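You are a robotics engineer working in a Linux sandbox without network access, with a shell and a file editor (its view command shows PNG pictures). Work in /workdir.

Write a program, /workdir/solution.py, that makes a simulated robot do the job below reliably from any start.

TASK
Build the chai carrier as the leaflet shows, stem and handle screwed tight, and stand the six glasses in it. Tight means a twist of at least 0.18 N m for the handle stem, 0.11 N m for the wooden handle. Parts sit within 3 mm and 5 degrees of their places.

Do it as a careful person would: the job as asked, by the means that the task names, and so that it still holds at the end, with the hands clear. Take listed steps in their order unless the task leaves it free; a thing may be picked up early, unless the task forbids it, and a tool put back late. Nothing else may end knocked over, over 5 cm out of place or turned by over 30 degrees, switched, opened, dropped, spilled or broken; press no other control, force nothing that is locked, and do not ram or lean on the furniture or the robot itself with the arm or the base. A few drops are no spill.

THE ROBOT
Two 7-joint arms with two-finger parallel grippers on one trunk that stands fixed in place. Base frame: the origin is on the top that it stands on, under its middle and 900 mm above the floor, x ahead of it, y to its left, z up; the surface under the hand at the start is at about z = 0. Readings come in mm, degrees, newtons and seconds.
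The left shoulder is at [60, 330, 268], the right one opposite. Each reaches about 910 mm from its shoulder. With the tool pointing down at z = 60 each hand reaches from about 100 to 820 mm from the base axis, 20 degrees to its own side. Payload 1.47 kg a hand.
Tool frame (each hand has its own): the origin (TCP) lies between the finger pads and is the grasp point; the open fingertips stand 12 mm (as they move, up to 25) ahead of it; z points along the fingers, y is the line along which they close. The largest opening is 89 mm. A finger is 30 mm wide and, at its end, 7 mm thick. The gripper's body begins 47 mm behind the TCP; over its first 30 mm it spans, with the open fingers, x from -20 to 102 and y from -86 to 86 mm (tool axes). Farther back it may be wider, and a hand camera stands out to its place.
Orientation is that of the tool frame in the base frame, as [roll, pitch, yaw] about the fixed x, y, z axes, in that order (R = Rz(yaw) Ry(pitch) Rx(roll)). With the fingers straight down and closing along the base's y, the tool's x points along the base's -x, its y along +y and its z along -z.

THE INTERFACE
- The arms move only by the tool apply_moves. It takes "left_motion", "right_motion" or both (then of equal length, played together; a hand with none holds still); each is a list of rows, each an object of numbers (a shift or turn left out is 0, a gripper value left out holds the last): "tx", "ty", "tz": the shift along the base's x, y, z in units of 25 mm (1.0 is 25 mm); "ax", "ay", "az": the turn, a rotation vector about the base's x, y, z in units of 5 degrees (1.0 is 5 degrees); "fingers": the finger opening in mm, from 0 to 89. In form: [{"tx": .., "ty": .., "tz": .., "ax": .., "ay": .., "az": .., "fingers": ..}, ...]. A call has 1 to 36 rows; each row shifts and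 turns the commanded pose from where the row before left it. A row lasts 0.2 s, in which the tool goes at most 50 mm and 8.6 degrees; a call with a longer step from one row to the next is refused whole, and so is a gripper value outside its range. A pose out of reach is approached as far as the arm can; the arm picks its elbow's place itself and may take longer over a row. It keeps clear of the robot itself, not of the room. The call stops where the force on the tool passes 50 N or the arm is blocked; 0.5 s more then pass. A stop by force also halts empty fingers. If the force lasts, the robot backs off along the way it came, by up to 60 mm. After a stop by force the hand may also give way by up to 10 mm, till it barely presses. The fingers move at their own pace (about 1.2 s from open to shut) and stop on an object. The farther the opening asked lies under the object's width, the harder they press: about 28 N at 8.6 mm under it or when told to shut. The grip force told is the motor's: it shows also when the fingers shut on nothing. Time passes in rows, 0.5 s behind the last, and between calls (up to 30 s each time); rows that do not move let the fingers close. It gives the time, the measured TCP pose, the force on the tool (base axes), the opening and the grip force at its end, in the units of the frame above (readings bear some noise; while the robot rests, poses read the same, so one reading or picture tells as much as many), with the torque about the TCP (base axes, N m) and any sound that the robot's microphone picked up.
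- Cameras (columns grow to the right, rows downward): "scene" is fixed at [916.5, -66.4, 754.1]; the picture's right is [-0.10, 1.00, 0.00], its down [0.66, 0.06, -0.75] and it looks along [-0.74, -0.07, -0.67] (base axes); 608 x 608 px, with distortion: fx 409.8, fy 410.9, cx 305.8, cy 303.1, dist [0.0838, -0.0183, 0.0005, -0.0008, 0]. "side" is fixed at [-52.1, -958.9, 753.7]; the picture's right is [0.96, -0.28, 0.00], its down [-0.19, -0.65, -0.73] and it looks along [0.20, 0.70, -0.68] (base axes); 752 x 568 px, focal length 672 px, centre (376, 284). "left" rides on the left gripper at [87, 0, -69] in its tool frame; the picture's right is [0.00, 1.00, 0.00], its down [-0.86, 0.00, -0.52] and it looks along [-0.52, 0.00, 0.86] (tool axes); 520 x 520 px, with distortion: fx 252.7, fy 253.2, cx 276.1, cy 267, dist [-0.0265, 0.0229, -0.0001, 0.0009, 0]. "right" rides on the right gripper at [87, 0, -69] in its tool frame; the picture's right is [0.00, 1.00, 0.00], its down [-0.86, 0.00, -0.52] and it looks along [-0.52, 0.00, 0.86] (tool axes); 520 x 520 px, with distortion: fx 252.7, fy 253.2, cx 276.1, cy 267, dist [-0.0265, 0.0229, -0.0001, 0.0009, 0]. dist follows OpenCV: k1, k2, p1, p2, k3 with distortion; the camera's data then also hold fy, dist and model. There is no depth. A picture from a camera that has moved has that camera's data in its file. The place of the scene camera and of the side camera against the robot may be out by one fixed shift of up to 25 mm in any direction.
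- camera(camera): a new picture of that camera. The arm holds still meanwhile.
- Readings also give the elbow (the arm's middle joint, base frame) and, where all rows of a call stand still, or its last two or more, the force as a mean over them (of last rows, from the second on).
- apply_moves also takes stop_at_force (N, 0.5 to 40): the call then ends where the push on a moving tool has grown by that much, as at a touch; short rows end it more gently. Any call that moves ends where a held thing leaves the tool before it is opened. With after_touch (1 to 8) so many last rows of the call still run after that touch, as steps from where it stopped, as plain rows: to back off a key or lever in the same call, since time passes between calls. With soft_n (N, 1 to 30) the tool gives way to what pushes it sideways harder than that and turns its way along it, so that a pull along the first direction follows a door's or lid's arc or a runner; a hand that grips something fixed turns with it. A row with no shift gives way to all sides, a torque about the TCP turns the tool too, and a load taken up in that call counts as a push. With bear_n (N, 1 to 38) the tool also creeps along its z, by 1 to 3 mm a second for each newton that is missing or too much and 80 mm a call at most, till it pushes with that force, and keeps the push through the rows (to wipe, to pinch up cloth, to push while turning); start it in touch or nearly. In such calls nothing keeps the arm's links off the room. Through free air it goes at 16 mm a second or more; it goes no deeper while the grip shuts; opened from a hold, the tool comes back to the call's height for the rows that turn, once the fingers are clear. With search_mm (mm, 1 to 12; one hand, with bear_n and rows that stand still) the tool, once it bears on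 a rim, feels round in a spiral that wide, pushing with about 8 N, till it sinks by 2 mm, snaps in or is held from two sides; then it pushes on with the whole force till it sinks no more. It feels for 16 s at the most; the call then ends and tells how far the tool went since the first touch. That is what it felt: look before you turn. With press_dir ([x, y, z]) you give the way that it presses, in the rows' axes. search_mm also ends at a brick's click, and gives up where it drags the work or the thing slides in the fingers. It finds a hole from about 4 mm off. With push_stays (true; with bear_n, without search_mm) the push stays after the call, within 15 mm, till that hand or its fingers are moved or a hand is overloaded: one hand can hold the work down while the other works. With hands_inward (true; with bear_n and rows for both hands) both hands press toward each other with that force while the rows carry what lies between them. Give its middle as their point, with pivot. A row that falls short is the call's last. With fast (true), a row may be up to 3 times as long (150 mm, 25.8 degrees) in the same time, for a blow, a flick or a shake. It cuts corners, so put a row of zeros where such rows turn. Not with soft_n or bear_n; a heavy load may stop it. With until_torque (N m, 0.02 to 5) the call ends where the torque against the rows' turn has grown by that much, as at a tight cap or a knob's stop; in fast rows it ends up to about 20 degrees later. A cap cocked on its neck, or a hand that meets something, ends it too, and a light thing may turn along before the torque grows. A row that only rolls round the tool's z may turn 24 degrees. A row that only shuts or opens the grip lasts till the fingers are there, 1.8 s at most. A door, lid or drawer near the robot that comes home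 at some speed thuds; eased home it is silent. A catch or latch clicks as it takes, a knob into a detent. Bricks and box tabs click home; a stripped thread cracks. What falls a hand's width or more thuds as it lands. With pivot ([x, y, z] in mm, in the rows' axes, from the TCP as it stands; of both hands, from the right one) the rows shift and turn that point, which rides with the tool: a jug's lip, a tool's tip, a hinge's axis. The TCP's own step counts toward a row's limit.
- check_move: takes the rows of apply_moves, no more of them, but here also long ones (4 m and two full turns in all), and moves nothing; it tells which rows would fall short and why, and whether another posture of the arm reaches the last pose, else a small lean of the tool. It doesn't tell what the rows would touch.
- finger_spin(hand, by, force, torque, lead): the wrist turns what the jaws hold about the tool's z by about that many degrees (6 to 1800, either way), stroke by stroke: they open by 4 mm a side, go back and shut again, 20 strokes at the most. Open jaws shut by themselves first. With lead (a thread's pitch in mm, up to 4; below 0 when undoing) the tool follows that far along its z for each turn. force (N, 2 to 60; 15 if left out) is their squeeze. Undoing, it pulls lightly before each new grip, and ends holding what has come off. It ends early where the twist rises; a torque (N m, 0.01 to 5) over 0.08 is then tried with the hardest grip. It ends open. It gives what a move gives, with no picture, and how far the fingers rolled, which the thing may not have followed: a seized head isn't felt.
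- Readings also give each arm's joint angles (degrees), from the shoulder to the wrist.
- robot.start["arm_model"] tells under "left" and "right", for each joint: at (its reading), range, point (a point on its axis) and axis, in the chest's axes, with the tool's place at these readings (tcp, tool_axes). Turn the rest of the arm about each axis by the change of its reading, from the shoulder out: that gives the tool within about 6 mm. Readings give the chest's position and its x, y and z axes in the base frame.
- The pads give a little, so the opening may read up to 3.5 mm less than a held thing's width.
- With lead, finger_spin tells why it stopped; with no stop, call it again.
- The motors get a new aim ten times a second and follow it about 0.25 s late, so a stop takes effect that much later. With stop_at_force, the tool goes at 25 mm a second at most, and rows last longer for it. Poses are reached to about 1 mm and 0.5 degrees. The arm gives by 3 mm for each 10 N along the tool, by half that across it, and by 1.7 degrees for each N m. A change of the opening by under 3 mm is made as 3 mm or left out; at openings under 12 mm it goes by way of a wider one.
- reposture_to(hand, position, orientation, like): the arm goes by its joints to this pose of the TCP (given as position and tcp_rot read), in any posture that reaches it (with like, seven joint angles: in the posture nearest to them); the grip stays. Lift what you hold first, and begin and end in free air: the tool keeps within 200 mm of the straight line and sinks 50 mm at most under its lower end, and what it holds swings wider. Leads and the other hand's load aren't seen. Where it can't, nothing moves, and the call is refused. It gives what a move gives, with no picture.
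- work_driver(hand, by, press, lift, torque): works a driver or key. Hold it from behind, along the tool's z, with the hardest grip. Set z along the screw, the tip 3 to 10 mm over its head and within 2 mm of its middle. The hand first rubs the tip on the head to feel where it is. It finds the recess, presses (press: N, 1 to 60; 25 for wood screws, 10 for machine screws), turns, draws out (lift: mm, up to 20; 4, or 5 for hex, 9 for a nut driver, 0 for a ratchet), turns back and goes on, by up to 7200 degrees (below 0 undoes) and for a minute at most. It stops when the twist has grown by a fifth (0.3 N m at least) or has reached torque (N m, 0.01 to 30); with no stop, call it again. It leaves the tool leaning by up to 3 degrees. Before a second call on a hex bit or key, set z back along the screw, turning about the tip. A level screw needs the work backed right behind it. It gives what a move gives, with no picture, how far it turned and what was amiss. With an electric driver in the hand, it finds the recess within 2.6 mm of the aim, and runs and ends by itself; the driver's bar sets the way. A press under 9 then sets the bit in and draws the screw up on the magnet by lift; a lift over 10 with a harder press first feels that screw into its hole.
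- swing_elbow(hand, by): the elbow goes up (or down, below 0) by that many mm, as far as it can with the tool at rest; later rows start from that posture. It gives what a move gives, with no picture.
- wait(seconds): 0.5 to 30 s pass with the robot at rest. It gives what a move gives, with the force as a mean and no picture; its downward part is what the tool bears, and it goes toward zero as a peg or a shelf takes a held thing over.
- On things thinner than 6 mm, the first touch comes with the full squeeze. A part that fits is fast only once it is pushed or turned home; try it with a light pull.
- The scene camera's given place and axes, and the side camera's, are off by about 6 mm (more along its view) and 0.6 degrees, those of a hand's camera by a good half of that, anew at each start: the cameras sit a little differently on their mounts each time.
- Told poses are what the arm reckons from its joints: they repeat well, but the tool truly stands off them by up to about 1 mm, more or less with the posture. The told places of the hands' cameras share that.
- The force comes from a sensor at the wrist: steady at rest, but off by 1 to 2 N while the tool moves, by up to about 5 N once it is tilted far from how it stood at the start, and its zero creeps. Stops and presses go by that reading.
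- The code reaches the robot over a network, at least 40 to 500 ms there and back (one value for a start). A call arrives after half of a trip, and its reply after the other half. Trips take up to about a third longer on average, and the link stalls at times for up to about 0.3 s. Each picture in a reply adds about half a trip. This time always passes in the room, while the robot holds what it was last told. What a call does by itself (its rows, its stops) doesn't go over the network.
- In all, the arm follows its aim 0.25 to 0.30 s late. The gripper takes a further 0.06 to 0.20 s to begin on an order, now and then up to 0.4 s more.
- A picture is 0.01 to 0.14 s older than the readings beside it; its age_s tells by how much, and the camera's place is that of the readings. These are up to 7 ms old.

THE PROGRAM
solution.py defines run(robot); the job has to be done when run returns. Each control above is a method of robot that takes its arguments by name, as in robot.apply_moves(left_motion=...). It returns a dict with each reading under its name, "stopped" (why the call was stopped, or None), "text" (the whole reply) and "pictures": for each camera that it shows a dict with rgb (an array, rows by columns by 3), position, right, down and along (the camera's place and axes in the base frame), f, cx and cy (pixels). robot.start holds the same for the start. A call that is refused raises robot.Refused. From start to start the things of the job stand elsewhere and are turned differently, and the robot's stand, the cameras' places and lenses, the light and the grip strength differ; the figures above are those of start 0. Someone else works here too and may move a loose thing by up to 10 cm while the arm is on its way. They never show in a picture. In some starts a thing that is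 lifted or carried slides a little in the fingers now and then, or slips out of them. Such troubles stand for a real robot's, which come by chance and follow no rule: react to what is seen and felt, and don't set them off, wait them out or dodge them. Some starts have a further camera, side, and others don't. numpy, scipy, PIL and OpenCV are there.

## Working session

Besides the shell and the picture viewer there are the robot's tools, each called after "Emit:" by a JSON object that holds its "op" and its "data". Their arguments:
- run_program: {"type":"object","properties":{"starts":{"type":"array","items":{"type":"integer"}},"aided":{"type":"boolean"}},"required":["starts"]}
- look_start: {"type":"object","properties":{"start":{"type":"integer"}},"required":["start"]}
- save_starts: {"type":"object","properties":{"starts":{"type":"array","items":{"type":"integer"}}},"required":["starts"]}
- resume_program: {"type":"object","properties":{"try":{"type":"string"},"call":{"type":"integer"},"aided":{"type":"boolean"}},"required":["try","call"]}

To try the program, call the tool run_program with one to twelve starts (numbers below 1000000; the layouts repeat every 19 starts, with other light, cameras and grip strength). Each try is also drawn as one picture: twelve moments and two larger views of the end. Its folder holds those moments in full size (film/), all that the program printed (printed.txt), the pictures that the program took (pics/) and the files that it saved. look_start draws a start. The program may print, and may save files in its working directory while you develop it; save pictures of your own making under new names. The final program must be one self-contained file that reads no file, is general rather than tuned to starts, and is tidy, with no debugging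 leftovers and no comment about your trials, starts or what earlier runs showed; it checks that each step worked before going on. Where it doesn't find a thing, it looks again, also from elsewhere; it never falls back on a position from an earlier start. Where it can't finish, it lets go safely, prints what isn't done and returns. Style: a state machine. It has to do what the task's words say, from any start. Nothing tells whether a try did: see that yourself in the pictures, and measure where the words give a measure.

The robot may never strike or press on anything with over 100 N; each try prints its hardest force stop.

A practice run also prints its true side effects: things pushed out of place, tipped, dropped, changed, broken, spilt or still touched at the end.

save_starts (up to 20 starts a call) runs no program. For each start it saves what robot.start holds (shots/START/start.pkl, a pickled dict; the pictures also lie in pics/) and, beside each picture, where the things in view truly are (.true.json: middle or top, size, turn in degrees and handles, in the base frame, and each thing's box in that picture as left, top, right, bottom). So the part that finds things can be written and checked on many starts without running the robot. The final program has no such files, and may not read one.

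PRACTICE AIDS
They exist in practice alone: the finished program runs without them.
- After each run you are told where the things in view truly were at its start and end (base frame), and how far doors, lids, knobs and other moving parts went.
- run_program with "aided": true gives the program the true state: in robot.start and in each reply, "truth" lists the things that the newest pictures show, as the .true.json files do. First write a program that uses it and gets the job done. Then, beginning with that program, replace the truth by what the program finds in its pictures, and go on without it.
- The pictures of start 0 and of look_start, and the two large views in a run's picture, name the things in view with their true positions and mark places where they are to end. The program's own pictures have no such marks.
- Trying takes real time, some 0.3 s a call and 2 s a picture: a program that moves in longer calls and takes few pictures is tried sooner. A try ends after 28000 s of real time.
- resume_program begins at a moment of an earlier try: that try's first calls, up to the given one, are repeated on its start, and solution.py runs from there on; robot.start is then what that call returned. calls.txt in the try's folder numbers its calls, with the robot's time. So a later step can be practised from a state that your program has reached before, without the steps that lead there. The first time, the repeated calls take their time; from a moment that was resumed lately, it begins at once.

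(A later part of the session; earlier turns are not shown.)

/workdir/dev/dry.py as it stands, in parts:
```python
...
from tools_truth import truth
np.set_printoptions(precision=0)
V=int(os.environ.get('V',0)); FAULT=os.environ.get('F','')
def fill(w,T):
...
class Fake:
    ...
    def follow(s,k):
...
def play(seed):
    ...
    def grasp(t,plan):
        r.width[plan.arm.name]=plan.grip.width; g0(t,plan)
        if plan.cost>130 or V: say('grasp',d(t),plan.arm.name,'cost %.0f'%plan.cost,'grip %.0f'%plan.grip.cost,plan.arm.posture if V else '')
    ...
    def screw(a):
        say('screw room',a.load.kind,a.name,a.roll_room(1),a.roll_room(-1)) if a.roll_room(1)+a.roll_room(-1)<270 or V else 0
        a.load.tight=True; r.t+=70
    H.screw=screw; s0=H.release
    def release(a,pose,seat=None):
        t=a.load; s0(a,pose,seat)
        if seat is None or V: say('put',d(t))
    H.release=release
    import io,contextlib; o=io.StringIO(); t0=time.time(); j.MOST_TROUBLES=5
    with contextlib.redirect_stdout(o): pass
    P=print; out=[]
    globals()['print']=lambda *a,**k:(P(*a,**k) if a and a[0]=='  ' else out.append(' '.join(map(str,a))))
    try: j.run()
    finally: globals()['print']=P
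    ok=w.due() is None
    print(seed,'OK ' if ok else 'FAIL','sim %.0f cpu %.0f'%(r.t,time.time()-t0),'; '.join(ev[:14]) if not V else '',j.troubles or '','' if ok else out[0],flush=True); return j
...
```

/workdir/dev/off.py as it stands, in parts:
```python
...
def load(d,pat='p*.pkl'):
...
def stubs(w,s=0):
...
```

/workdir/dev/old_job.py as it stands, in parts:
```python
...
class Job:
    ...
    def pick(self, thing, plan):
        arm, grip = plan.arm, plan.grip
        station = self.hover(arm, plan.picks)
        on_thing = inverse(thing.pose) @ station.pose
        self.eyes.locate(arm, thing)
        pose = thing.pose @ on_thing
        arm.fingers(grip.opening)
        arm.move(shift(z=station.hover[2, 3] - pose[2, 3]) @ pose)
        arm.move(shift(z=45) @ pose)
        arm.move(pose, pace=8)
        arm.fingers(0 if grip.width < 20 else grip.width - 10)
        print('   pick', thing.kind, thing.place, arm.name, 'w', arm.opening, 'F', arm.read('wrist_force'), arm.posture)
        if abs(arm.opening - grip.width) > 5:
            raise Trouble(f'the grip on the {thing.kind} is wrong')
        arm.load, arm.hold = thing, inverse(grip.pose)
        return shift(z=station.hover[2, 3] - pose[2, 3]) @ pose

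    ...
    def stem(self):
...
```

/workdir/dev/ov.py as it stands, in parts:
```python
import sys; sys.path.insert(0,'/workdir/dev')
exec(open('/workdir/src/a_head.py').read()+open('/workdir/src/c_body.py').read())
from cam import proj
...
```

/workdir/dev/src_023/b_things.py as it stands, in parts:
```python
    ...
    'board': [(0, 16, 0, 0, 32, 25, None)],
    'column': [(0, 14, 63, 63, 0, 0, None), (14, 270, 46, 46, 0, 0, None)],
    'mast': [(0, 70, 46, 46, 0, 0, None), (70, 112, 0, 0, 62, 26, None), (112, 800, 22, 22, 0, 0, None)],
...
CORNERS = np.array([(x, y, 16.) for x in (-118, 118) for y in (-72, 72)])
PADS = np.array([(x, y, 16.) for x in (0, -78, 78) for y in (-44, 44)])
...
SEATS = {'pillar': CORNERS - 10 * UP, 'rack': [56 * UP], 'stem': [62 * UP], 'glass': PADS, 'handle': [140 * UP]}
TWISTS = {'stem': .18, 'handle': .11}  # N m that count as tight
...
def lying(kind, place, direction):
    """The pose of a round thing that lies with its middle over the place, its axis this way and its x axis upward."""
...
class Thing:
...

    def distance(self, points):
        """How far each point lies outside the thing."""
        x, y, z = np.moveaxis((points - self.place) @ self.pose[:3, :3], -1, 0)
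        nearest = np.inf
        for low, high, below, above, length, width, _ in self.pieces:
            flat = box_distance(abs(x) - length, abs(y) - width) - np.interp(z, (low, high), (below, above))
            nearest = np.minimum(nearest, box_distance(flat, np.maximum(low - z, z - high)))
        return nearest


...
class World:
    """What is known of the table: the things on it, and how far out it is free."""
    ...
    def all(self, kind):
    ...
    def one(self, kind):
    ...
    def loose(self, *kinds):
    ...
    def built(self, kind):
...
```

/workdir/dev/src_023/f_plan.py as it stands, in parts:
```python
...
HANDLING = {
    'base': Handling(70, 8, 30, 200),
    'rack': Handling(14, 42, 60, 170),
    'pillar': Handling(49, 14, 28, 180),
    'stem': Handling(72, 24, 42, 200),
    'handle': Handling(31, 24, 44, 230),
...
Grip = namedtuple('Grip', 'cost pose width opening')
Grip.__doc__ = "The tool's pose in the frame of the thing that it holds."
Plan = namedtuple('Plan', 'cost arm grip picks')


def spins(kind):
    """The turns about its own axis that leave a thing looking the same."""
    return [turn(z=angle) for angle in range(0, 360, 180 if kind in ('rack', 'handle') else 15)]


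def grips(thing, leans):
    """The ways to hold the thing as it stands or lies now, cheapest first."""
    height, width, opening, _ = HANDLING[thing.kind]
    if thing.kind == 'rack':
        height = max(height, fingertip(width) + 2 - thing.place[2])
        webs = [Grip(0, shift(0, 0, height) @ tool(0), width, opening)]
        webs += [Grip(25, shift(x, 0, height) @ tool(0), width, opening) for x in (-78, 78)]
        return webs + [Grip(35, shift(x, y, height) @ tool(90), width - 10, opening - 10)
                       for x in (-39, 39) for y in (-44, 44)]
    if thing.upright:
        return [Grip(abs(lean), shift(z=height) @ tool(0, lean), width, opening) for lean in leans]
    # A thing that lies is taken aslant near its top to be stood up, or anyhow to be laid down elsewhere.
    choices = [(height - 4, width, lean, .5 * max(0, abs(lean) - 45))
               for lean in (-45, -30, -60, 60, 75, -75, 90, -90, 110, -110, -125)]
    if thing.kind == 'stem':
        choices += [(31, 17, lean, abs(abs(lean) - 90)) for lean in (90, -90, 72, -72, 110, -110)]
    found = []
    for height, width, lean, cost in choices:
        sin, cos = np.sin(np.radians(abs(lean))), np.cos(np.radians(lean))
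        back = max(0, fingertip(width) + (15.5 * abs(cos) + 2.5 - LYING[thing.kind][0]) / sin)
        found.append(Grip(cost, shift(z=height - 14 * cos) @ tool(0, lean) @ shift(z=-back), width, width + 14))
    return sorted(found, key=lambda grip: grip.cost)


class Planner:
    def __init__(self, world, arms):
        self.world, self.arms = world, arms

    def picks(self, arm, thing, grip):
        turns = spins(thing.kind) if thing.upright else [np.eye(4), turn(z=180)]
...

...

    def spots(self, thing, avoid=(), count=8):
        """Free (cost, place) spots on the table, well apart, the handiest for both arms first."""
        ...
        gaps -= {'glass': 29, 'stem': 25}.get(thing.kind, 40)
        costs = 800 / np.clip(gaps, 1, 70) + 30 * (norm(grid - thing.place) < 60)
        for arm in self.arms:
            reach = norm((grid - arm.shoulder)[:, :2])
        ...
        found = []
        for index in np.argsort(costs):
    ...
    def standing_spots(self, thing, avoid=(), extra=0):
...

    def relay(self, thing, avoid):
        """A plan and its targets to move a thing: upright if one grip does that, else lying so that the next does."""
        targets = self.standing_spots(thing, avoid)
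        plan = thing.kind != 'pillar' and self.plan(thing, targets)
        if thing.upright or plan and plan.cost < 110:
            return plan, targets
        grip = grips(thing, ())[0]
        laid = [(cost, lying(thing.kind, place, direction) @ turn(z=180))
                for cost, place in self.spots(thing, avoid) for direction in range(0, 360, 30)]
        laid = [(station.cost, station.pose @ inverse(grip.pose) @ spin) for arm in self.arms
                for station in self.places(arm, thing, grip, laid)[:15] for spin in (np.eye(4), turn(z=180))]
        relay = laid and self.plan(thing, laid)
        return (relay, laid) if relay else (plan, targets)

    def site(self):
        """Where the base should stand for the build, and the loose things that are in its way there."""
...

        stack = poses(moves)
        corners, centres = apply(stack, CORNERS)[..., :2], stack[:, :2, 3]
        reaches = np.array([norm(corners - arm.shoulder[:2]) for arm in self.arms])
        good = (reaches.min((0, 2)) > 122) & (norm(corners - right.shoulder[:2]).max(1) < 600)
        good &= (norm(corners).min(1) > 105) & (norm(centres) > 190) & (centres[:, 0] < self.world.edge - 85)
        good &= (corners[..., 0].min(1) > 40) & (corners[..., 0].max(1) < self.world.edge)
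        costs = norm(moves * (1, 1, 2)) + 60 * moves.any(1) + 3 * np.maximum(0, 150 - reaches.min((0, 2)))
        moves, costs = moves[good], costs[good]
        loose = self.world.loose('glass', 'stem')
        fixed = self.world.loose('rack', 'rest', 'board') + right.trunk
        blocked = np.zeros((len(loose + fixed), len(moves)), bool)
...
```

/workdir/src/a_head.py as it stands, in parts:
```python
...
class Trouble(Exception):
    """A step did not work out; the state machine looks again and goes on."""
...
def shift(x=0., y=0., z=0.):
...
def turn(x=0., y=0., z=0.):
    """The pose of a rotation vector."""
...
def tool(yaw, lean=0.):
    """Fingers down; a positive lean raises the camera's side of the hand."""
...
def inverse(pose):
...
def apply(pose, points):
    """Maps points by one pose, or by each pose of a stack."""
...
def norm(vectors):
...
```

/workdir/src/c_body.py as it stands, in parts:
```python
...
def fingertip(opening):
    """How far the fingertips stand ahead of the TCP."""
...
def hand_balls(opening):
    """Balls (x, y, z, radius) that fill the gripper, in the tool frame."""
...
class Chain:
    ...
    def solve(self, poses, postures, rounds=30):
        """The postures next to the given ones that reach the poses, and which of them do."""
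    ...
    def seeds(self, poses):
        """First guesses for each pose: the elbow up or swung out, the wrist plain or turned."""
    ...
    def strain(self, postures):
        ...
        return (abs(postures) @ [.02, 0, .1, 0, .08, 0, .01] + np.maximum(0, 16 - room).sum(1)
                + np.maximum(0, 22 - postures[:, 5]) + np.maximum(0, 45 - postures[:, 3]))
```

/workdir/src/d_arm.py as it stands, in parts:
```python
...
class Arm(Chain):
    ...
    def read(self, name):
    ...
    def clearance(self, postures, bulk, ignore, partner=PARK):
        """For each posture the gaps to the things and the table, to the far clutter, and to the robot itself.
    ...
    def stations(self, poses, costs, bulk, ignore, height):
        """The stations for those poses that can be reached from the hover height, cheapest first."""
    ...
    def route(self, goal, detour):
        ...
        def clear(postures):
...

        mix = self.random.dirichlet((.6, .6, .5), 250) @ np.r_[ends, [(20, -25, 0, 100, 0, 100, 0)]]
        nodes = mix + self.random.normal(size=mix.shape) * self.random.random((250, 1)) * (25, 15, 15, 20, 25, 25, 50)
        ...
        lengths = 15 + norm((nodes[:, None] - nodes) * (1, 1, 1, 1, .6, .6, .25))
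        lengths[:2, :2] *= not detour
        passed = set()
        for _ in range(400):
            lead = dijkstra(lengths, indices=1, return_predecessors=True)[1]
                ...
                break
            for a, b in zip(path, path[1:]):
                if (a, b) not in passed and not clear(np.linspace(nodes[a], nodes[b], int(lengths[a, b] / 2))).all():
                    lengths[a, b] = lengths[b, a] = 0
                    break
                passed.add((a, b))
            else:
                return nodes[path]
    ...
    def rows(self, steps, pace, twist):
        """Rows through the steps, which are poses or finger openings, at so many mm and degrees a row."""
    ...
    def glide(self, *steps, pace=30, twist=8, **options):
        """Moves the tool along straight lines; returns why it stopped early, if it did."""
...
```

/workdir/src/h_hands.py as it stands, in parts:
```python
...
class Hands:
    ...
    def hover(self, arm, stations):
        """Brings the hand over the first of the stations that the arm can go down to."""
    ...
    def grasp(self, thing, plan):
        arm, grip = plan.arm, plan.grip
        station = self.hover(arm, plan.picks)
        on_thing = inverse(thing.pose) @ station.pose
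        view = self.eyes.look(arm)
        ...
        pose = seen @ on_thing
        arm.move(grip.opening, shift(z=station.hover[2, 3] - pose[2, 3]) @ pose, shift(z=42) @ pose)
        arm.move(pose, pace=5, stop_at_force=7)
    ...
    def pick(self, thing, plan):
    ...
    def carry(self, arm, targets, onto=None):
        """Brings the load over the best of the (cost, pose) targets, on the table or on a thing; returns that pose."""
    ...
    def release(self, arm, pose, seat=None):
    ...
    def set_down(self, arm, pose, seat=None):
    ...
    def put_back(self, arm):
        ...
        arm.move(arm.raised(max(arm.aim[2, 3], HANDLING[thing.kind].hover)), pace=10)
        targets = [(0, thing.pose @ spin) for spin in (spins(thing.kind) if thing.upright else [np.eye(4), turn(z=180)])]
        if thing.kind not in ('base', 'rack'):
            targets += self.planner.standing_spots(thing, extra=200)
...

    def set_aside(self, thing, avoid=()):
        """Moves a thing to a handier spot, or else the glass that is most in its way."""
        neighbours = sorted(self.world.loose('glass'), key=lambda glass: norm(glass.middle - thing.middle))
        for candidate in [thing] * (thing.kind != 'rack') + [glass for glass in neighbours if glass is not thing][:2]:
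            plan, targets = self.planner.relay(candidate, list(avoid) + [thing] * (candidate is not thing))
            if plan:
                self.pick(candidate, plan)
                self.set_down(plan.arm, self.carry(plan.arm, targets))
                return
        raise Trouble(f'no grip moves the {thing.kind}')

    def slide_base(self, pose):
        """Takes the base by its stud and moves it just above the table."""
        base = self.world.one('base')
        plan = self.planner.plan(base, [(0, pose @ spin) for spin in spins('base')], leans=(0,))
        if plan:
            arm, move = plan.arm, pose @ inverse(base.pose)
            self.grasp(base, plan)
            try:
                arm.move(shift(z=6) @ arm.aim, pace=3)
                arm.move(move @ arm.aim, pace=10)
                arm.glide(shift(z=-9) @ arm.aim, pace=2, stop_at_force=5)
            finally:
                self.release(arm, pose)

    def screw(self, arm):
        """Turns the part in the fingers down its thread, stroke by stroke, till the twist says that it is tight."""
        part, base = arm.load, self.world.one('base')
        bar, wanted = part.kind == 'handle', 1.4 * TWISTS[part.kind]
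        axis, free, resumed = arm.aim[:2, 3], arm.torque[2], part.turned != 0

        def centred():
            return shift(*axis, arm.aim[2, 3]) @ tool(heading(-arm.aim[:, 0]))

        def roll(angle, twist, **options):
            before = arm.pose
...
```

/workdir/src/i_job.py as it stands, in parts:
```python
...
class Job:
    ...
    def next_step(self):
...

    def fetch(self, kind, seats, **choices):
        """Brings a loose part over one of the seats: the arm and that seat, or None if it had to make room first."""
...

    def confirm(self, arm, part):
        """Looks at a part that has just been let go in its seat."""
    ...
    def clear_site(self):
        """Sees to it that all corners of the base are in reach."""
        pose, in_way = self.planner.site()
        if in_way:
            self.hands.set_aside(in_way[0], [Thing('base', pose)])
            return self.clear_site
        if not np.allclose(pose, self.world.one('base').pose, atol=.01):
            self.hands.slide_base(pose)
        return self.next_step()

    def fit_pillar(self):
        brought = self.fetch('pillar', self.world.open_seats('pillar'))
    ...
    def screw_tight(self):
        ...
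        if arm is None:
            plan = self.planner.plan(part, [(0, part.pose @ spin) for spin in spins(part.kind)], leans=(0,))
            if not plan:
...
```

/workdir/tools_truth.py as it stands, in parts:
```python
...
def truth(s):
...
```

```bash
cd /workdir && export OMP_NUM_THREADS=1 OPENBLAS_NUM_THREADS=1; python - <<'E'
def sub(f,a,b,n=1):
    s=open(f).read(); assert s.count(a)>=1,(f,a); open(f,'w').write(s.replace(a,b) if n==0 else s.replace(a,b,n))
def between(f,a,b,new):
    s=open(f).read(); i=s.index(a); j=s.index(b,i); open(f,'w').write(s[:i]+new+s[j:])
P='src/f_plan.py'
sub(P,"Plan = namedtuple('Plan', 'cost arm grip picks')","Plan = namedtuple('Plan', 'cost arm grip picks targets places')\nLEANS = 0, 15, -15, 30, -30, 45")
between(P,"    if thing.kind == 'rack':\n        height","    if thing.upright:\n        return [Grip(abs(lean)",'''    if thing.kind == 'rack':  # it is held by the web between two of its holes
        back = max(height, fingertip(width) + 2 - thing.place[2]) - 3
        return [Grip(12 * (x != 0) + 3 * abs(lean), shift(x, 0, 3) @ tool(0, lean) @ shift(z=-back), width, opening)
                for lean in ((0, 10, -10, 20, -20) if thing.place[2] > 10 else (0,)) for x in (0, -78, 78)]
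''')
between(P,"    def picks(self","    def spots(self",'''    def stations(self, arm, thing, grip, poses, costs=0):
        """Stations for the tool poses, with the thing in this grip."""
        beneath = {'rack': self.world.all('rest'), 'handle': self.world.built('stem')}.get(thing.kind, [])
        bulk = arm.bulk(grip.opening, thing, inverse(grip.pose))
        return arm.stations(poses, costs, bulk, [thing] + beneath, HANDLING[thing.kind].hover) if poses else []

    def picks(self, arm, thing, grip):
        poses = [pose @ grip.pose for pose in thing.likenesses(thing.pose)]
        return self.stations(arm, thing, grip, [pose for pose in poses if pose[2, 2] < -.4])

    def places(self, arm, thing, grip, targets):
        """Stations that put the thing, held so, at one of the (cost, pose) targets."""
        return self.stations(arm, thing, grip, [pose @ grip.pose for _, pose in targets],
                             np.array([cost for cost, _ in targets]))

    def plan(self, thing, targets, leans=LEANS):
        """The cheapest arm and grip that take the thing from where it is to a target, if any does."""
        best = None
        for grip in grips(thing, leans):
            if best and best.cost < grip.cost + 30:
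                break
            for arm in self.arms:
                picks = self.picks(arm, thing, grip)
                places = picks and self.places(arm, thing, grip, targets)
                cost = places and grip.cost + picks[0].cost + places[0].cost
                if places and (not best or cost < best.cost):
                    best = Plan(cost, arm, grip, picks, targets, places)
        return best

    def hindrance(self, thing, planning, *arguments):
        """The loose thing that most keeps a way of planning from a plan, and the zones to take it out of."""
        things = self.world.things
        movable = [other for other in self.world.loose('glass', 'stem') if other is not thing]
        self.world.things = [other for other in things if other not in movable]
        plan = movable and planning(thing, *arguments)
        self.world.things = things
        if not plan:
            return None
        poses, balls = np.array([plan.picks[0].pose, plan.places[0].pose]), hand_balls(plan.grip.opening)
        worst = min(movable, key=lambda other: (other.distance(apply(poses, balls[:, :3])) - balls[:, 3]).min())
        return worst, [Thing('zone', shift(*pose[:2, 3])) for pose in poses]

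''')
sub(P,'''        costs = 800 / np.clip(gaps, 1, 70) + 30 * (norm(grid - thing.place) < 60)
''','''        costs = 800 / np.clip(gaps, 1, 70) + 30 * (norm(grid - thing.place) < 60) + 3 * self.random.random(len(grid))
''')
sub(P,'''        self.world, self.arms = world, arms
''','''        self.world, self.arms, self.random = world, arms, np.random.default_rng(0)
''')
between(P,"    def relay(self","    def site(self",'''    def relay(self, thing, avoid):
        """A plan to move a thing elsewhere: upright if one grip does that, else lying so that the next one does."""
        plan = thing.kind != 'pillar' and self.plan(thing, self.standing_spots(thing, avoid))
        if thing.upright or plan and plan.cost < 85:
            return plan
        grip = grips(thing, ())[0]
        laid = [(cost, lying(thing.kind, place, direction) @ turn(z=180))
                for cost, place in self.spots(thing, avoid) for direction in range(0, 360, 30)]
        laid = [(station.cost, pose) for arm in self.arms for station in self.places(arm, thing, grip, laid)[:15]
                for pose in thing.likenesses(station.pose @ inverse(grip.pose))]
        return self.plan(thing, laid) or plan

''')
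between(P,"def spins(kind)","def grips(","")
T='src/b_things.py'
sub(T,'''    def distance(self, points):''','''    def likenesses(self, pose):
        """The poses in which the thing looks as it does in this one."""
        round_about = pose[2, 2] > .9 and self.kind not in ('rack', 'handle')
        return [pose @ turn(z=angle) for angle in range(0, 360, 15 if round_about else 180)]

    def distance(self, points):''')
sub(T,"""    'column':""","""    'zone': [(0, 100, 75, 75, 0, 0, None)],
    'column':""")
H='src/h_hands.py'
between(H,"        targets = [(0, thing.pose @ spin)","        if thing.kind not in ('base', 'rack')","        targets = [(0, pose) for pose in thing.likenesses(thing.pose)]\n")
between(H,"    def set_aside(self","    def screw(self",'''    def set_aside(self, thing, avoid=()):
        """Moves a thing to a handier spot, or else what is in the way of that."""
        for _ in range(3):
            plan = thing.kind not in ('base', 'rack') and self.planner.relay(thing, avoid)
            if plan:
                self.pick(thing, plan)
                self.set_down(plan.arm, self.carry(plan.arm, plan.targets))
                return
            hindrance = thing.kind not in ('base', 'rack') and self.planner.hindrance(thing, self.planner.relay, avoid)
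            if not hindrance:
                break
            thing, avoid = hindrance[0], [*avoid, *hindrance[1]]
        raise Trouble(f'no grip moves the {thing.kind}')

    def make_room(self, thing, targets, leans):
        """Helps a thing that can't be taken to its targets as matters stand."""
        self.set_aside(*self.planner.hindrance(thing, self.planner.plan, targets, leans) or [thing])

    def slide_base(self, pose):
        """Takes the base by its stud and moves it just above the table."""
        base = self.world.one('base')
        targets = [(0, pose) for pose in base.likenesses(pose)]
        plan = self.planner.plan(base, targets)
        if not plan:
            return self.make_room(base, targets, LEANS)
        arm, move = plan.arm, pose @ inverse(base.pose)
        self.grasp(base, plan)
        try:
            arm.move(shift(z=6) @ arm.aim, pace=3)
            arm.move(move @ arm.aim, pace=10)
            arm.glide(shift(z=-9) @ arm.aim, pace=2, stop_at_force=5)
        finally:
            self.release(arm, pose)

''')
J='src/i_job.py'
between(J,"    def fetch(self","    def confirm(self",'''    def fetch(self, kind, seats, leans=LEANS):
        """Brings a loose part over one of the seats: the arm and that seat, or None if it had to make room first."""
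        base = self.world.one('base')
        parts = sorted(self.world.loose(kind), key=lambda part: (not part.upright, norm(part.place - base.place)))
        if not parts:
            raise Trouble(f'no loose {kind} was found')
        seats = [(0, pose) for seat in seats for pose in parts[0].likenesses(seat)]
        targets = [(0, base.pose @ seat) for _, seat in seats]
        ready = [part for part in parts if part.upright or kind == 'pillar']
        for part in ready:
            plan = self.planner.plan(part, targets, leans)
            if plan:
                self.hands.pick(part, plan)
                return plan.arm, self.hands.carry(plan.arm, seats, base)
        if ready:
            self.hands.make_room(ready[0], targets, leans)
        else:
            self.hands.set_aside(parts[0])
        return None

''')
sub(J,"[(0, part.pose @ spin) for spin in spins(part.kind)]","[(0, pose) for pose in part.likenesses(part.pose)]")
sub(J,'''            self.hands.set_aside(in_way[0], [Thing('base', pose)])
            return self.clear_site
        if not np.allclose(pose, self.world.one('base').pose, atol=.01):
            self.hands.slide_base(pose)
        return self.next_step()
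''','''            self.hands.set_aside(in_way[0], [Thing('base', pose)])
        elif not np.allclose(pose, self.world.one('base').pose, atol=.01):
            self.hands.slide_base(pose)
        else:
            return self.next_step()
        return self.clear_site
''')
sub('src/d_arm.py',"for _ in range(400):","for _ in range(150):")
sub('dev/dry.py',"np.set_printoptions(precision=0)","np.set_printoptions(precision=0); import warnings; warnings.simplefilter('ignore')")
E
(timeout 570 python dev/dry.py 0:10 > /tmp/a.txt 2>&1 &  timeout 570 python dev/dry.py 10:19 > /tmp/b.txt 2>&1; wait); cat /tmp/a.txt /tmp/b.txt | cut -c1-420
```

```text
0 OK  sim 767 cpu 19 put stem[125.  90.]_; put stem[200. 120.]  
1 OK  sim 795 cpu 21 put base[218. -33.]; put stem[ 260. -195.]; put handle[245. 165.]  
```

```bash
cd /workdir && export OMP_NUM_THREADS=1 OPENBLAS_NUM_THREADS=1; (V=1 timeout 100 python -u dev/dry.py 2 > /tmp/a.txt 2>&1 &  V=1 timeout 100 python -u dev/dry.py 10 > /tmp/b.txt 2>&1; wait); head -30 /tmp/a.txt | cut -c1-220; echo; head -30 /tmp/b.txt | cut -c1-220
```

```text
   grasp base[ 224. -250.] right cost 59 grip 15 [ 37. -38.   1. 177. -15.  51. -42.]
   put base[ 224. -262.]
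   grasp pillar[ 379. -430.] right cost 30 grip 0 [-17.  -5.  -0. 156.  -0.  29. 103.]
   put pillar[ 332. -348.]
   grasp pillar[ 379. -470.] right cost 27 grip 0 [-24.  -3.  -0. 154.  -0.  29.  96.]
   put pillar[ 251. -126.]
   grasp pillar[ 379. -510.] right cost 54 grip 15 [-35.   2.   0. 148.  27.  35.  62.]
   put pillar[ 116. -176.]
   grasp pillar[ 379. -550.] right cost 62 grip 30 [-49.  10.   2. 138.  39.  49.  42.]
   put pillar[ 197. -398.]
   grasp rack[ 133. -550.] right cost 68 grip 42 [-80.  -1.  -0. 154.   5.  36.  14.]
   put rack[ 224. -262.]
   grasp stem[149.  40.]_ left cost 49 grip 0 [ 71.  -6.   0. 164.  -2.  23. -40.]
   put stem[155. -45.]_
   grasp stem[155. -45.]_ left cost 40 grip 0 [  64.    7.   -8.  156.   98.   42. -155.]
   put stem[140.  45.]
   grasp stem[140.  45.] right cost 28 grip 0 [ 78.   0.  -0. 146.  -0.  34.  18.]
   screw room stem right 105 0
   put stem[ 224. -262.]
   grasp glass[ 362. -279.] right cost 33 grip 0 [ 10. -15.  -0. 161.  -0.  34. 152.]
   put glass[ 265. -247.]
   grasp glass[  48. -233.] right cost 96 grip 30 [ 95. -36.  -0. 175.   1.  71.   1.]
   put glass[170. -15.]
   grasp glass[288. -67.] right cost 25 grip 0 [ 49.  -7.  -0. 153.  -0.  34.  -1.]
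   put glass[ 365. -105.]
   grasp glass[ 365. -105.] right cost 26 grip 0 [  36.   -1.    0.  147.   -0.   34. -114.]
   put glass[260.  60.]
   grasp glass[170. -15.] right cost 22 grip 0 [ 71. -10.  -0. 156.  -0.  34.  -4.]
   put glass[ 365. -105.]
   grasp glass[ 365. -105.] right cost 22 grip 0 [  36.   -1.    0.  147.   -0.   34. -114.]

   grasp base[ 245. -251.] right cost 43 grip 15 [ 32. -30.   1. 172. -13.  49. 146.]
   put base[ 257. -239.]
   grasp pillar[ 379. -430.] right cost 26 grip 0 [-17.  -5.  -0. 156.  -0.  29. 103.]
   put pillar[ 350. -341.]
   grasp pillar[ 379. -470.] right cost 26 grip 0 [-24.  -3.  -0. 154.  -0.  29.  96.]
   put pillar[ 305. -109.]
   grasp pillar[ 379. -510.] right cost 44 grip 15 [-36.   3.   1. 145.  23.  39.  51.]
   put pillar[ 164. -137.]
   grasp pillar[ 379. -550.] right cost 61 grip 30 [-50.  10.   2. 138.  39.  49.  42.]
   put pillar[ 209. -369.]
   grasp rack[ 153. -533.] right cost 31 grip 12 [-71.  -7.  -0. 164.  -0.  23.  16.]
   put rack[ 257. -239.]
   grasp stem[174. 214.]_ left cost 73 grip 8 [ 41.  -2.  -0. 158.   4.  55.   3.]
   put stem[200.  90.]
   grasp stem[200.  90.] right cost 21 grip 0 [ 72.  10.   0. 134.  -0.  36. -63.]
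   screw room stem right 255 135
   put stem[ 257. -239.]
   grasp glass[335. -55.] right cost 20 grip 0 [ 45.   0.  -0. 145.  -0.  35. -24.]
   put glass[ 300. -231.]
   grasp glass[232.  11.] right cost 23 grip 0 [ 63.  -1.  -0. 146.  -0.  35.   0.]
   put glass[155.   0.]
   grasp glass[  16. -144.] right cost 51 grip 15 [113. -34.   1. 173. -12.  53. -34.]
   put glass[260. -15.]
   grasp glass[260. -15.] right cost 26 grip 0 [ 58.  -2.  -0. 148.  -0.  34.  28.]
   put glass[215. 120.]
   grasp glass[155.   0.] right cost 22 grip 0 [ 74.  -8.  -0. 154.  -0.  34.  29.]
   put glass[230.   0.]
   grasp glass[230.   0.] right cost 20 grip 0 [ 63.  -3.  -0. 148.  -0.  34.   3.]
   put glass[170. -15.]
   grasp glass[170. -15.] right cost 20 grip 0 [ 71. -10.  -0. 156.  -0.  34.  11.]
```

```bash
cd /workdir && export OMP_NUM_THREADS=1 OPENBLAS_NUM_THREADS=1; cat > /tmp/p.py <<'E'
__name__='x'
exec(open('/workdir/dev/dry.py').read())
# cost of each seat for a base at radius r from the right shoulder, long axis tangential (90) .. radial (0)
for ang in (25,):
 for r in (195,210,225,240,255):
  for rel in (90,60,30,0):
    w=World(); w.edge=450; c=np.array([60+r*np.cos(np.radians(ang)),-330+r*np.sin(np.radians(ang))]); B=shift(*c)@turn(z=ang+rel); w.things.append(Thing('base',B)); arms,P=stubs(w)
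    def cost(k,seat,leans=LEANS):
        t=Thing(k,B@seat); best=999
        for g in grips(t,leans):
            if best<g.cost+8: break
            for a in arms:
                s=P.places(a,t,g,[(0,p) for p in t.likenesses(t.pose)])
                if s: best=min(best,g.cost+s[0].cost)
        t.seat=seat; w.things.append(t); return round(best)
    o=[[(round(norm((apply(B,p[None])[0]-arms[0].shoulder)[:2])),cost(k,shift(*p),(0,) if k in TWISTS else LEANS)) for p in SEATS[k]] for k in SEATS]
    print(r,rel,sorted(o[0])[:2],o[1],o[2],'mid',sorted(o[3][:2])[0],'end',sorted(o[3][2:])[:2],o[4])
E
python /tmp/p.py
```

```text
195 90 [(171, 35), (171, 35)] [(195, 40)] [(195, 16)] mid (151, 999) end [(170, 37), (170, 39)] [(195, 12)]
195 60 [(99, 152), (236, 12)] [(195, 21)] [(195, 16)] mid (159, 999) end [(126, 72), (214, 23)] [(195, 11)]
195 30 [(57, 999), (177, 34)] [(195, 86)] [(195, 16)] mid (177, 49) end [(106, 999), (168, 38)] [(195, 10)]
195 0 [(105, 117), (106, 118)] [(195, 20)] [(195, 16)] mid (200, 33) end [(125, 999), (125, 999)] [(195, 10)]
210 90 [(182, 32), (182, 33)] [(210, 26)] [(210, 13)] mid (166, 999) end [(184, 35), (184, 37)] [(210, 10)]
210 60 [(111, 99), (249, 12)] [(210, 20)] [(210, 13)] mid (173, 999) end [(141, 56), (228, 21)] [(210, 9)]
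210 30 [(72, 999), (188, 32)] [(210, 26)] [(210, 13)] mid (192, 43) end [(121, 170), (182, 36)] [(210, 8)]
210 0 [(117, 60), (117, 62)] [(210, 18)] [(210, 13)] mid (215, 24) end [(139, 41), (139, 42)] [(210, 8)]
225 90 [(193, 31), (193, 31)] [(225, 19)] [(225, 8)] mid (181, 999) end [(197, 33), (197, 34)] [(225, 8)]
225 60 [(123, 56), (261, 12)] [(225, 12)] [(225, 8)] mid (188, 86) end [(155, 47), (241, 18)] [(225, 7)]
225 30 [(87, 999), (200, 30)] [(225, 19)] [(225, 8)] mid (207, 32) end [(136, 52), (195, 33)] [(225, 6)]
225 0 [(129, 47), (129, 49)] [(225, 13)] [(225, 8)] mid (229, 20) end [(154, 37), (154, 38)] [(225, 6)]
240 90 [(205, 29), (205, 30)] [(240, 9)] [(240, 7)] mid (196, 999) end [(211, 27), (211, 29)] [(240, 7)]
240 60 [(136, 46), (274, 11)] [(240, 9)] [(240, 7)] mid (203, 32) end [(169, 42), (255, 16)] [(240, 6)]
240 30 [(102, 155), (212, 27)] [(240, 12)] [(240, 7)] mid (221, 23) end [(151, 45), (209, 27)] [(240, 5)]
240 0 [(142, 43), (142, 45)] [(240, 10)] [(240, 7)] mid (244, 13) end [(168, 35), (168, 36)] [(240, 5)]
255 90 [(218, 17), (218, 26)] [(255, 9)] [(255, 6)] mid (211, 26) end [(225, 21), (225, 24)] [(255, 7)]
255 60 [(149, 43), (287, 11)] [(255, 9)] [(255, 6)] mid (218, 23) end [(184, 37), (270, 13)] [(255, 6)]
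255 30 [(117, 69), (225, 25)] [(255, 11)] [(255, 6)] mid (236, 15) end [(166, 40), (223, 20)] [(255, 5)]
255 0 [(155, 41), (155, 43)] [(255, 10)] [(255, 6)] mid (259, 13) end [(183, 32), (183, 33)] [(255, 5)]
```

```bash
cd /workdir && export OMP_NUM_THREADS=1 OPENBLAS_NUM_THREADS=1; python - <<'E'
def sub(f,a,b,n=1):
    s=open(f).read(); assert s.count(a)>=1,(f,a); open(f,'w').write(s.replace(a,b) if n==0 else s.replace(a,b,n))
def between(f,a,b,new):
    s=open(f).read(); i=s.index(a); j=s.index(b,i); open(f,'w').write(s[:i]+new+s[j:])
P='src/f_plan.py'
between(P,"        stack = poses(moves)\n","        moves, costs = moves[good]",'''        stack = poses(moves)
        corners, centres = apply(stack, CORNERS)[..., :2], stack[:, :2, 3]
        seats = np.concatenate([corners, apply(stack, PADS)[..., :2]], 1)
        nearest = np.repeat((130, 208, 145), (4, 2, 4))  # to a shoulder: the corners, the middle pads, the outer pads
        spare = np.min([norm(seats - arm.shoulder[:2]) - nearest for arm in self.arms], (0, 2))
        good = (spare > 0) & (norm(corners - right.shoulder[:2]).max(1) < 600)
        good &= (norm(corners).min(1) > 105) & (norm(centres) > 190) & (centres[:, 0] < self.world.edge - 85)
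        good &= (corners[..., 0].min(1) > 40) & (corners[..., 0].max(1) < self.world.edge)
        costs = norm(moves * (1, 1, 2)) + (60 + 3 * np.maximum(0, 15 - spare)) * moves.any(1)
''')
sub('dev/dry.py',"j.MOST_TROUBLES=5","j.MOST_TROUBLES=4; j.MOST_STEPS=40")
E
(timeout 570 python dev/dry.py 2:10 > /tmp/a.txt 2>&1 &  timeout 570 python dev/dry.py 10:19 > /tmp/b.txt 2>&1; wait); cat /tmp/a.txt /tmp/b.txt | cut -c1-420
```

```text
2 OK  sim 820 cpu 20 put glass[260.  60.]; put base[ 308. -238.]; put stem[350. 240.]_; put stem[140.  60.]  
3 FAIL sim 513 cpu 19  ['the left hand cannot get there', 'the left hand cannot get there', 'the left hand cannot get there', 'the left hand cannot get there', 'the left hand cannot get there'] Not done: stem (1), glass (6), handle (1), tightening the stem, tightening the handle
4 OK  sim 789 cpu 20 put stem[410. -90.]_; put stem[ 380. -120.]  
5 OK  sim 800 cpu 19 put stem[380. 105.]_; put stem[335. 105.]; put handle[305. 135.]  
6 OK  sim 814 cpu 16 put glass[110. -75.]; put stem[245.  90.]_; put stem[260. 150.]  
7 OK  sim 957 cpu 30 put stem[  21. -158.]_; put stem[260. 195.]_; put stem[155. 105.] ['no free way for the left arm', 'no free way for the left arm', 'the right hand cannot get there'] 
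8 OK  sim 798 cpu 21 put base[ 274. -185.]; put stem[200. 135.]_; put stem[215. 150.]  
9 OK  sim 774 cpu 20 put base[ 294. -251.]; put stem[245. 180.]_; put stem[290. 180.]; screw room stem left 60 180  
10 OK  sim 850 cpu 16 put base[ 305. -239.]; put stem[ 155. -120.] ['no free way for the left arm', 'no free way for the left arm'] 
11 FAIL sim 483 cpu 21 put base[ 286. -195.] ['the right hand cannot get there', 'the left hand cannot get there', 'the left hand cannot get there', 'the left hand cannot get there', 'the left hand cannot get there'] Not done: stem (1), glass (6), handle (1), tightening the stem, tightening the handle
12 FAIL sim 448 cpu 13  ['no grip moves the stem', 'no grip moves the stem', 'no grip moves the stem', 'no grip moves the stem', 'no grip moves the stem'] Not done: stem (1), glass (6), handle (1), tightening the stem, tightening the handle
13 OK  sim 753 cpu 14 put base[210. -91.]; put stem[365.  15.]  
14 OK  sim 789 cpu 17 grasp stem[113. -85.]_ right cost 156 grip 0 ; put stem[ 110. -105.]_; put stem[260. 180.]_; put stem[290.  90.]  
15 OK  sim 754 cpu 17 put stem[185. 165.]  
16 OK  sim 762 cpu 17 put stem[245. 180.]_; put stem[275. 180.]  
17 OK  sim 785 cpu 25 put base[ 314. -244.]; put stem[215. 150.] ['no free way for the left arm'] 
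18 OK  sim 801 cpu 19 put glass[305.  45.]; put stem[215.  90.]_; put stem[245. 150.]  
```

```bash
cd /workdir && export OMP_NUM_THREADS=1 OPENBLAS_NUM_THREADS=1; cat > /tmp/p.py <<'E'
__name__='x'
exec(open('/workdir/dev/dry.py').read())
r0=Arm.route; n=[0]
def route(s,goal,detour):
    t=time.time()
    try: return r0(s,goal,detour)
    except Refusal:
        Q=np.linspace(s.posture,goal,12); print('  ','ROUTE',s.name,s.load and s.load.kind,s.posture,goal,s.pose[:3,3],s.poses(Q[-1:])[0][:3,3],'\n',s.clearance(Q,s.bulk(s.opening,s.load,s.hold),[s.load],s.other.posture).T); n[0]+=1
        if n[0]>1: raise KeyboardInterrupt
        raise
Arm.route=route
c0=Arm.reaches
def reaches(s,pose):
    r=c0(s,pose)
    if not r:
        a,q,w,ok=s.robot.follow({s.name+'_motion':s.rows([pose],30,8)[0]}); print('  ','SHORT',s.name,s.posture,q,s.poses(q[None])[0][:3,3],pose[:3,3],pose[:3,2].round(2)*100,s.clearance(q[None],s.bulk(w),[])); n[0]+=1
        if n[0]>2: raise KeyboardInterrupt
    return r
Arm.reaches=reaches
for s in sys.argv[1:]:
    n[0]=0; print('==',s)
    try: play(int(s))
    except KeyboardInterrupt: pass
E
timeout 500 python /tmp/p.py 3 11 7 10 17 2>&1 | cut -c1-220
```

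```text
== 3
   SHORT left [ 81. -12.  -0. 135.  -1.  58. -52.] [ 81.   0.  -0. 143.  -2.  37. -52.] [125. -57.  85.] [125. -57.  28.] [   1.    2. -100.] [[22. 50. -4.]]
   SHORT left [ 39. -16.  40. 134.  11.  59. -62.] [ 36.   0.  45. 143.  -2.  37. -52.] [125. -57.  85.] [125. -57.  28.] [   1.    2. -100.] [[22. 50. -4.]]
   SHORT left [124. -16. -40. 134. -13.  60. -42.] [127.   0. -46. 143.  -2.  37. -52.] [125. -57.  85.] [125. -57.  28.] [   1.    2. -100.] [[22. 50. -4.]]
== 11
   ROUTE right None [ 31. -39.   0. 161.   0.  59. -60.] [161.  18. -52. 123. -48.  72. 129.] [ 286. -195.  170.] [ 84. 125. 200.] 
 [[ 50.  50.  50.  50.  50.  50.  50.  50.  50.  50.  50.  50.]
 [ 50.  50.  50.  50.  50.  50.  50.  50.  50.  50.  50.  50.]
 [ 51.  51.  51.  51.  51.  51.  51.  41.  -0. -31. -57.   8.]]
   ROUTE left None [-88. -30.   0. 125.  -0.  85.   0.] [170. -24. -37. 153. -43. 106. 160.] [ 71. 652. 349.] [ 84. 125. 200.] 
 [[ 50.  50.  50.  50.  50.  50.  50.  50.  50.  50.  50.  50.]
 [ 50.  50.  50.  50.  50.  50.  50.  50.  50.  50.  50.  50.]
 [ 51.  51.  51.  51.  51.  51.  51.  51.  51. -17. -27.  28.]]
== 7
   ROUTE left None [  36.   14.    8.   98.   -2.   68. -136.] [-88. -30.   0. 125.   0.  85.   0.] [461. -39. 234.] [ 71. 653. 349.] 
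 [[ 50.  50.  50.  50.  50.  50.  50.  50.  50.  50.  50.  50.]
 [ 17. -48. -36. -22.  -8.   4.  29.  50.  50.  50.  50.  50.]
 [ 51.  51.  51.  51.  51.  51.  51.  51.  51.  51.  51.  51.]]
   ROUTE left None [  36.   14.    8.   98.   -2.   68. -136.] [-88. -30.   0. 125.   0.  85.   0.] [461. -39. 234.] [ 71. 653. 349.] 
 [[ 50.  50.  50.  50.  50.  50.  50.  50.  50.  50.  50.  50.]
 [ 17. -48. -36. -22.  -8.   4.  29.  50.  50.  50.  50.  50.]
 [ 51.  51.  51.  51.  51.  51.  51.  51.  51.  51.  51.  51.]]
== 10
   ROUTE left None [  26.    5.   11.  110.   -1.   65. -143.] [-88. -30.   0. 125.   0.  85.   0.] [461.  36. 233.] [ 71. 653. 349.] 
 [[ 50.  50.  50.  50.  50.  50.  50.  50.  50.  50.  50.  50.]
 [-28. -55. -41. -28. -15.  -4.   9.  50.  50.  50.  50.  50.]
 [ 51.  51.  51.  51.  51.  51.  51.  51.  51.  51.  51.  51.]]
   ROUTE left None [ 59.  22.   0.  87.  -0.  71. -10.] [-88. -30.   0. 125.   0.  85.   0.] [ 361. -169.  235.] [ 71. 653. 349.] 
 [[ 50.  50.  50.  50.  50.  50.  50.  50.  50.  50.  50.  50.]
 [ 10. -47. -36. -19.  -5.   7.  18.  29.  50.  50.  50.  50.]
 [ 51.  51.  51.  51.  51.  51.  51.  51.  51.  51.  51.  51.]]
== 17
   ROUTE left None [  32.   15.   12.   98.   -3.   68. -135.] [-88. -30.   0. 125.   0.  85.   0.] [461. -39. 234.] [ 71. 653. 349.] 
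 [[ 50.  50.  50.  50.  50.  50.  50.  50.  50.  50.  50.  50.]
 [-32. -53. -37. -22.  -9.   3.  15.  50.  50.  50.  50.  50.]
 [ 51.  51.  51.  51.  51.  51.  51.  51.  51.  51.  51.  51.]]
   ROUTE right pillar [-25. -20.   0. 145.   0.  55.  96.] [  33.  -13.   -0.  139.   -0.   54. -104.] [ 377. -477.  180.] [ 382. -124.  180.] 
 [[ 50.  50.  50.  50.  50.  50.  50.  50.  50.  50.  50.  50.]
 [ 18.  -2. -13. -49. -55. -54. -54. -55. -31. -18.  -4.  13.]
 [ 51.  51.  51.  51.  51.  51.  51.  51.  51.  51.  51.  51.]]
```

```bash
cd /workdir && export OMP_NUM_THREADS=1 OPENBLAS_NUM_THREADS=1; python - <<'E'
def sub(f,a,b,n=1):
    s=open(f).read(); assert s.count(a)>=1,(f,a); open(f,'w').write(s.replace(a,b) if n==0 else s.replace(a,b,n))
def between(f,a,b,new):
    s=open(f).read(); i=s.index(a); j=s.index(b,i); open(f,'w').write(s[:i]+new+s[j:])
A='src/d_arm.py'
between(A,"        mix = self.random.dirichlet","        lengths[:2, :2]",'''        tucked = np.array([(swing, *shape, roll) for swing in np.linspace(*ends[:, 0], 3) for roll in ends[:, 6]
                           for shape in ((-30, 0, 125, 0, 85), (-60, 0, 150, 0, 90), (-10, 0, 100, 0, 90))])
        mix = self.random.dirichlet((.6, .6, .5), 200)
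        mix = mix[:, :2] @ ends + mix[:, 2:] * self.random.choice(tucked, 200)
        mix += self.random.normal(size=mix.shape) * self.random.random((200, 1)) * (25, 15, 15, 20, 25, 25, 50)
        mix = np.clip(mix, self.low + 8, self.high - 8)
        tucked, mix = tucked[clear(tucked)], mix[clear(mix)]
        nodes = np.r_[ends, tucked, mix]
        spans = norm((nodes[:, None] - nodes) * (1, 1, 1, 1, .6, .6, .25))
        lengths = spans + 15 + 50 * (np.arange(len(nodes)) >= len(nodes) - len(mix))
''')
between(A,"            for a, b in zip(path, path[1:]):\n                if (a, b) not in passed","                passed.add",'''            for a, b in zip(path, path[1:]):
                if (a, b) not in passed and not all(clear(np.linspace(nodes[a], nodes[b], count)).all()
                                                    for count in (9, 8 + int(spans[a, b] / 2))):
                    lengths[a, b] = lengths[b, a] = 0
                    break
''')
sub(A,"for _ in range(150):","for _ in range(400):")
sub('src/c_body.py',"                + np.maximum(0, 22 - postures[:, 5]) + np.maximum(0, 45 - postures[:, 3]))",
"                + np.maximum(0, 22 - postures[:, 5]) + np.maximum(0, 45 - postures[:, 3])\n                + 2 * np.maximum(0, postures[:, 0] - 115))")
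H='src/h_hands.py'
sub(H,"        station = self.hover(arm, plan.picks)\n","        arm.move(grip.opening)\n        station = self.hover(arm, plan.picks)\n")
sub(H,"arm.move(grip.opening, shift(z=station.hover","arm.move(shift(z=station.hover")
J='src/i_job.py'
sub(J,'''        """Sees to it that all corners of the base are in reach."""
        pose, in_way = self.planner.site()
        if in_way:
            self.hands.set_aside(in_way[0], [Thing('base', pose)])
        elif not np.allclose(pose, self.world.one('base').pose, atol=.01):
            self.hands.slide_base(pose)
''','''        """Sees to it that all seats on the base are in reach, and stands the stem up while there is room for that."""
        pose, in_way = self.planner.site()
        lying_stems = [stem for stem in self.world.loose('stem') if not stem.upright]
        if in_way:
            self.hands.set_aside(in_way[0], [Thing('base', pose)])
        elif not np.allclose(pose, self.world.one('base').pose, atol=.01):
            self.hands.slide_base(pose)
        elif lying_stems:
            self.hands.set_aside(lying_stems[0])
''')
sub('dev/dry.py',"""        r.width[plan.arm.name]=plan.grip.width; g0(t,plan)""","""        r.width[plan.arm.name]=min(plan.grip.width,plan.grip.opening); g0(t,plan)""")
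E
(timeout 570 python dev/dry.py 0:10 > /tmp/a.txt 2>&1 &  timeout 570 python dev/dry.py 10:19 > /tmp/b.txt 2>&1; wait); cat /tmp/a.txt /tmp/b.txt | cut -c1-420
```

```text
0 OK  sim 765 cpu 20 put stem[185. 120.]_; put stem[275.  15.]  
1 OK  sim 821 cpu 20 put base[218. -33.]; put stem[200. 135.]; put handle[245. 165.]  
2 OK  sim 837 cpu 18 put glass[260.  60.]; put base[ 308. -238.]; put stem[125. -90.]_; put stem[170. -15.]  
3 OK  sim 845 cpu 27 put stem[110. -90.]_; put stem[ 125. -105.]; put handle[305. 240.]  
4 OK  sim 782 cpu 19 put stem[350. -75.]_; put stem[ 380. -120.]  
5 OK  sim 813 cpu 21 put stem[380. 105.]_; put stem[335. 105.]; put handle[305. 135.]  
6 OK  sim 790 cpu 17 put stem[110. -75.]_; put stem[215. 105.]  
7 OK  sim 801 cpu 17 put stem[140. 105.]_; put stem[170. 120.]  
8 OK  sim 802 cpu 19 put base[ 274. -185.]; put stem[200. 135.]_; put stem[110. -90.]  
9 OK  sim 761 cpu 15 put base[ 294. -251.]; put stem[245. 180.]  
10 OK  sim 776 cpu 14 put base[ 305. -239.]; put stem[140. -60.]  
11 OK  sim 768 cpu 16 put base[ 286. -195.]; put stem[110. -90.]  
12 OK  sim 754 cpu 17 put stem[410. -90.]_; put stem[215.  -0.]  
13 OK  sim 779 cpu 15 put base[210. -91.]; put stem[410. -30.]  
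14 OK  sim 779 cpu 19 put stem[305.  90.]_; put stem[110. -90.]  
15 OK  sim 770 cpu 15 put stem[170. 105.]  
16 OK  sim 795 cpu 17 put stem[245. 180.]_; put stem[110. -45.]  
17 OK  sim 757 cpu 14 put base[ 314. -244.]; put stem[260. 195.]  
18 OK  sim 827 cpu 19 put glass[305.  45.]; put stem[215.  90.]_; put stem[245. 150.]  
```

```bash
cd /workdir && export OMP_NUM_THREADS=1 OPENBLAS_NUM_THREADS=1; cat > /tmp/p.py <<'E'
__name__='x'
exec(open('/workdir/dev/dry.py').read())
w=World(); fill(w,truth(1)); arms,P=stubs(w,1); h=w.one('handle'); R,L=arms; w.things=[t for t in w.things if t.kind not in('pillar','rack')]
g=grips(h,(0,))[0]
for p in h.likenesses(h.pose):
  for z in (0,180):
    pose=shift(z=z)@p@g.pose
    for arm in arms:
        q,ok=arm.solve(np.repeat(pose[None],5,0),arm.seeds(pose[None])[0]); print(arm.name,z,pose[:3,0],'\n',np.c_[q,ok,arm.clearance(q,arm.bulk(44,h,inverse(g.pose)),[h])][:5 if arm is R else 1])
E
python /tmp/p.py
```

```text
right 0 [-1.  0. -0.] 
 [[ -3.   2.  -0. 150.  -0.  28. 177.   0.   0.   5.  51.]
 [ 40.   3. -43. 150.   4.  28. 174.   0.  -0.   5.  51.]
 [-47.   3.  43. 150.  -4.  28. 180.   0.  -0.   5.  51.]
 [-14.   2.  10. 150.  -1.  28. 177.   0.   0.   5.  51.]
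 [  8.   2. -11. 150.   1.  28. 176.   0.   0.   5.  51.]]
left 0 [-1.  0. -0.] 
 [[  62.   76.   -0.   26.    0.   74. -118.    0.   -1.   23.   51.]]
right 180 [-1.  0. -0.] 
 [[  -3.  -19.    0.  136.   -0.   63.  177.    0.   50.   24.   51.]
 [  40.  -25.  -39.  136.  -17.   65. -169.    1.   50.   24.   51.]
 [ -47.  -25.   39.  136.   17.   65.  162.    1.   50.   24.   51.]
 [ -16.  -20.   12.  136.    4.   63.  173.    0.   50.   24.   51.]
 [  10.  -20.  -12.  136.   -5.   63. -179.    0.   50.   24.   51.]]
left 180 [-1.  0. -0.] 
 [[  62.   65.   -0.   20.    0.   93. -118.    0.   50.   44.   51.]]
right 0 [ 1. -0. -0.] 
 [[ -3.   2.  -0. 150.  -0.  28.  -3.   1.   0. -43.  51.]
 [ 40.   3. -43. 150.   4.  28.  -6.   1.  -0. -43.  51.]
 [-47.   3.  43. 150.  -4.  28.  -0.   1.  -0. -43.  51.]
 [-14.   2.  10. 150.  -1.  28.  -3.   1.   0. -43.  51.]
 [  8.   2. -11. 150.   1.  28.  -4.   1.  -0. -43.  51.]]
left 0 [ 1. -0. -0.] 
 [[ 62.  76.  -0.  26.   0.  74.  62.   0.  -1. -23.  51.]]
right 180 [ 1. -0. -0.] 
 [[ -3. -19.  -0. 136.  -0.  63.  -3.   1.  50.  -8.  51.]
 [ 40. -25. -39. 136. -17.  65.  11.   1.  50.  -8.  51.]
 [-47. -25.  39. 136.  17.  65. -18.   1.  50.  -8.  51.]
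 [-16. -20.  12. 136.   4.  63.  -7.   1.  50.  -8.  51.]
 [ 10. -20. -12. 136.  -5.  63.   1.   1.  50.  -8.  51.]]
left 180 [ 1. -0. -0.] 
 [[62. 65. -0. 20.  0. 93. 62.  0. 50. -9. 51.]]
```

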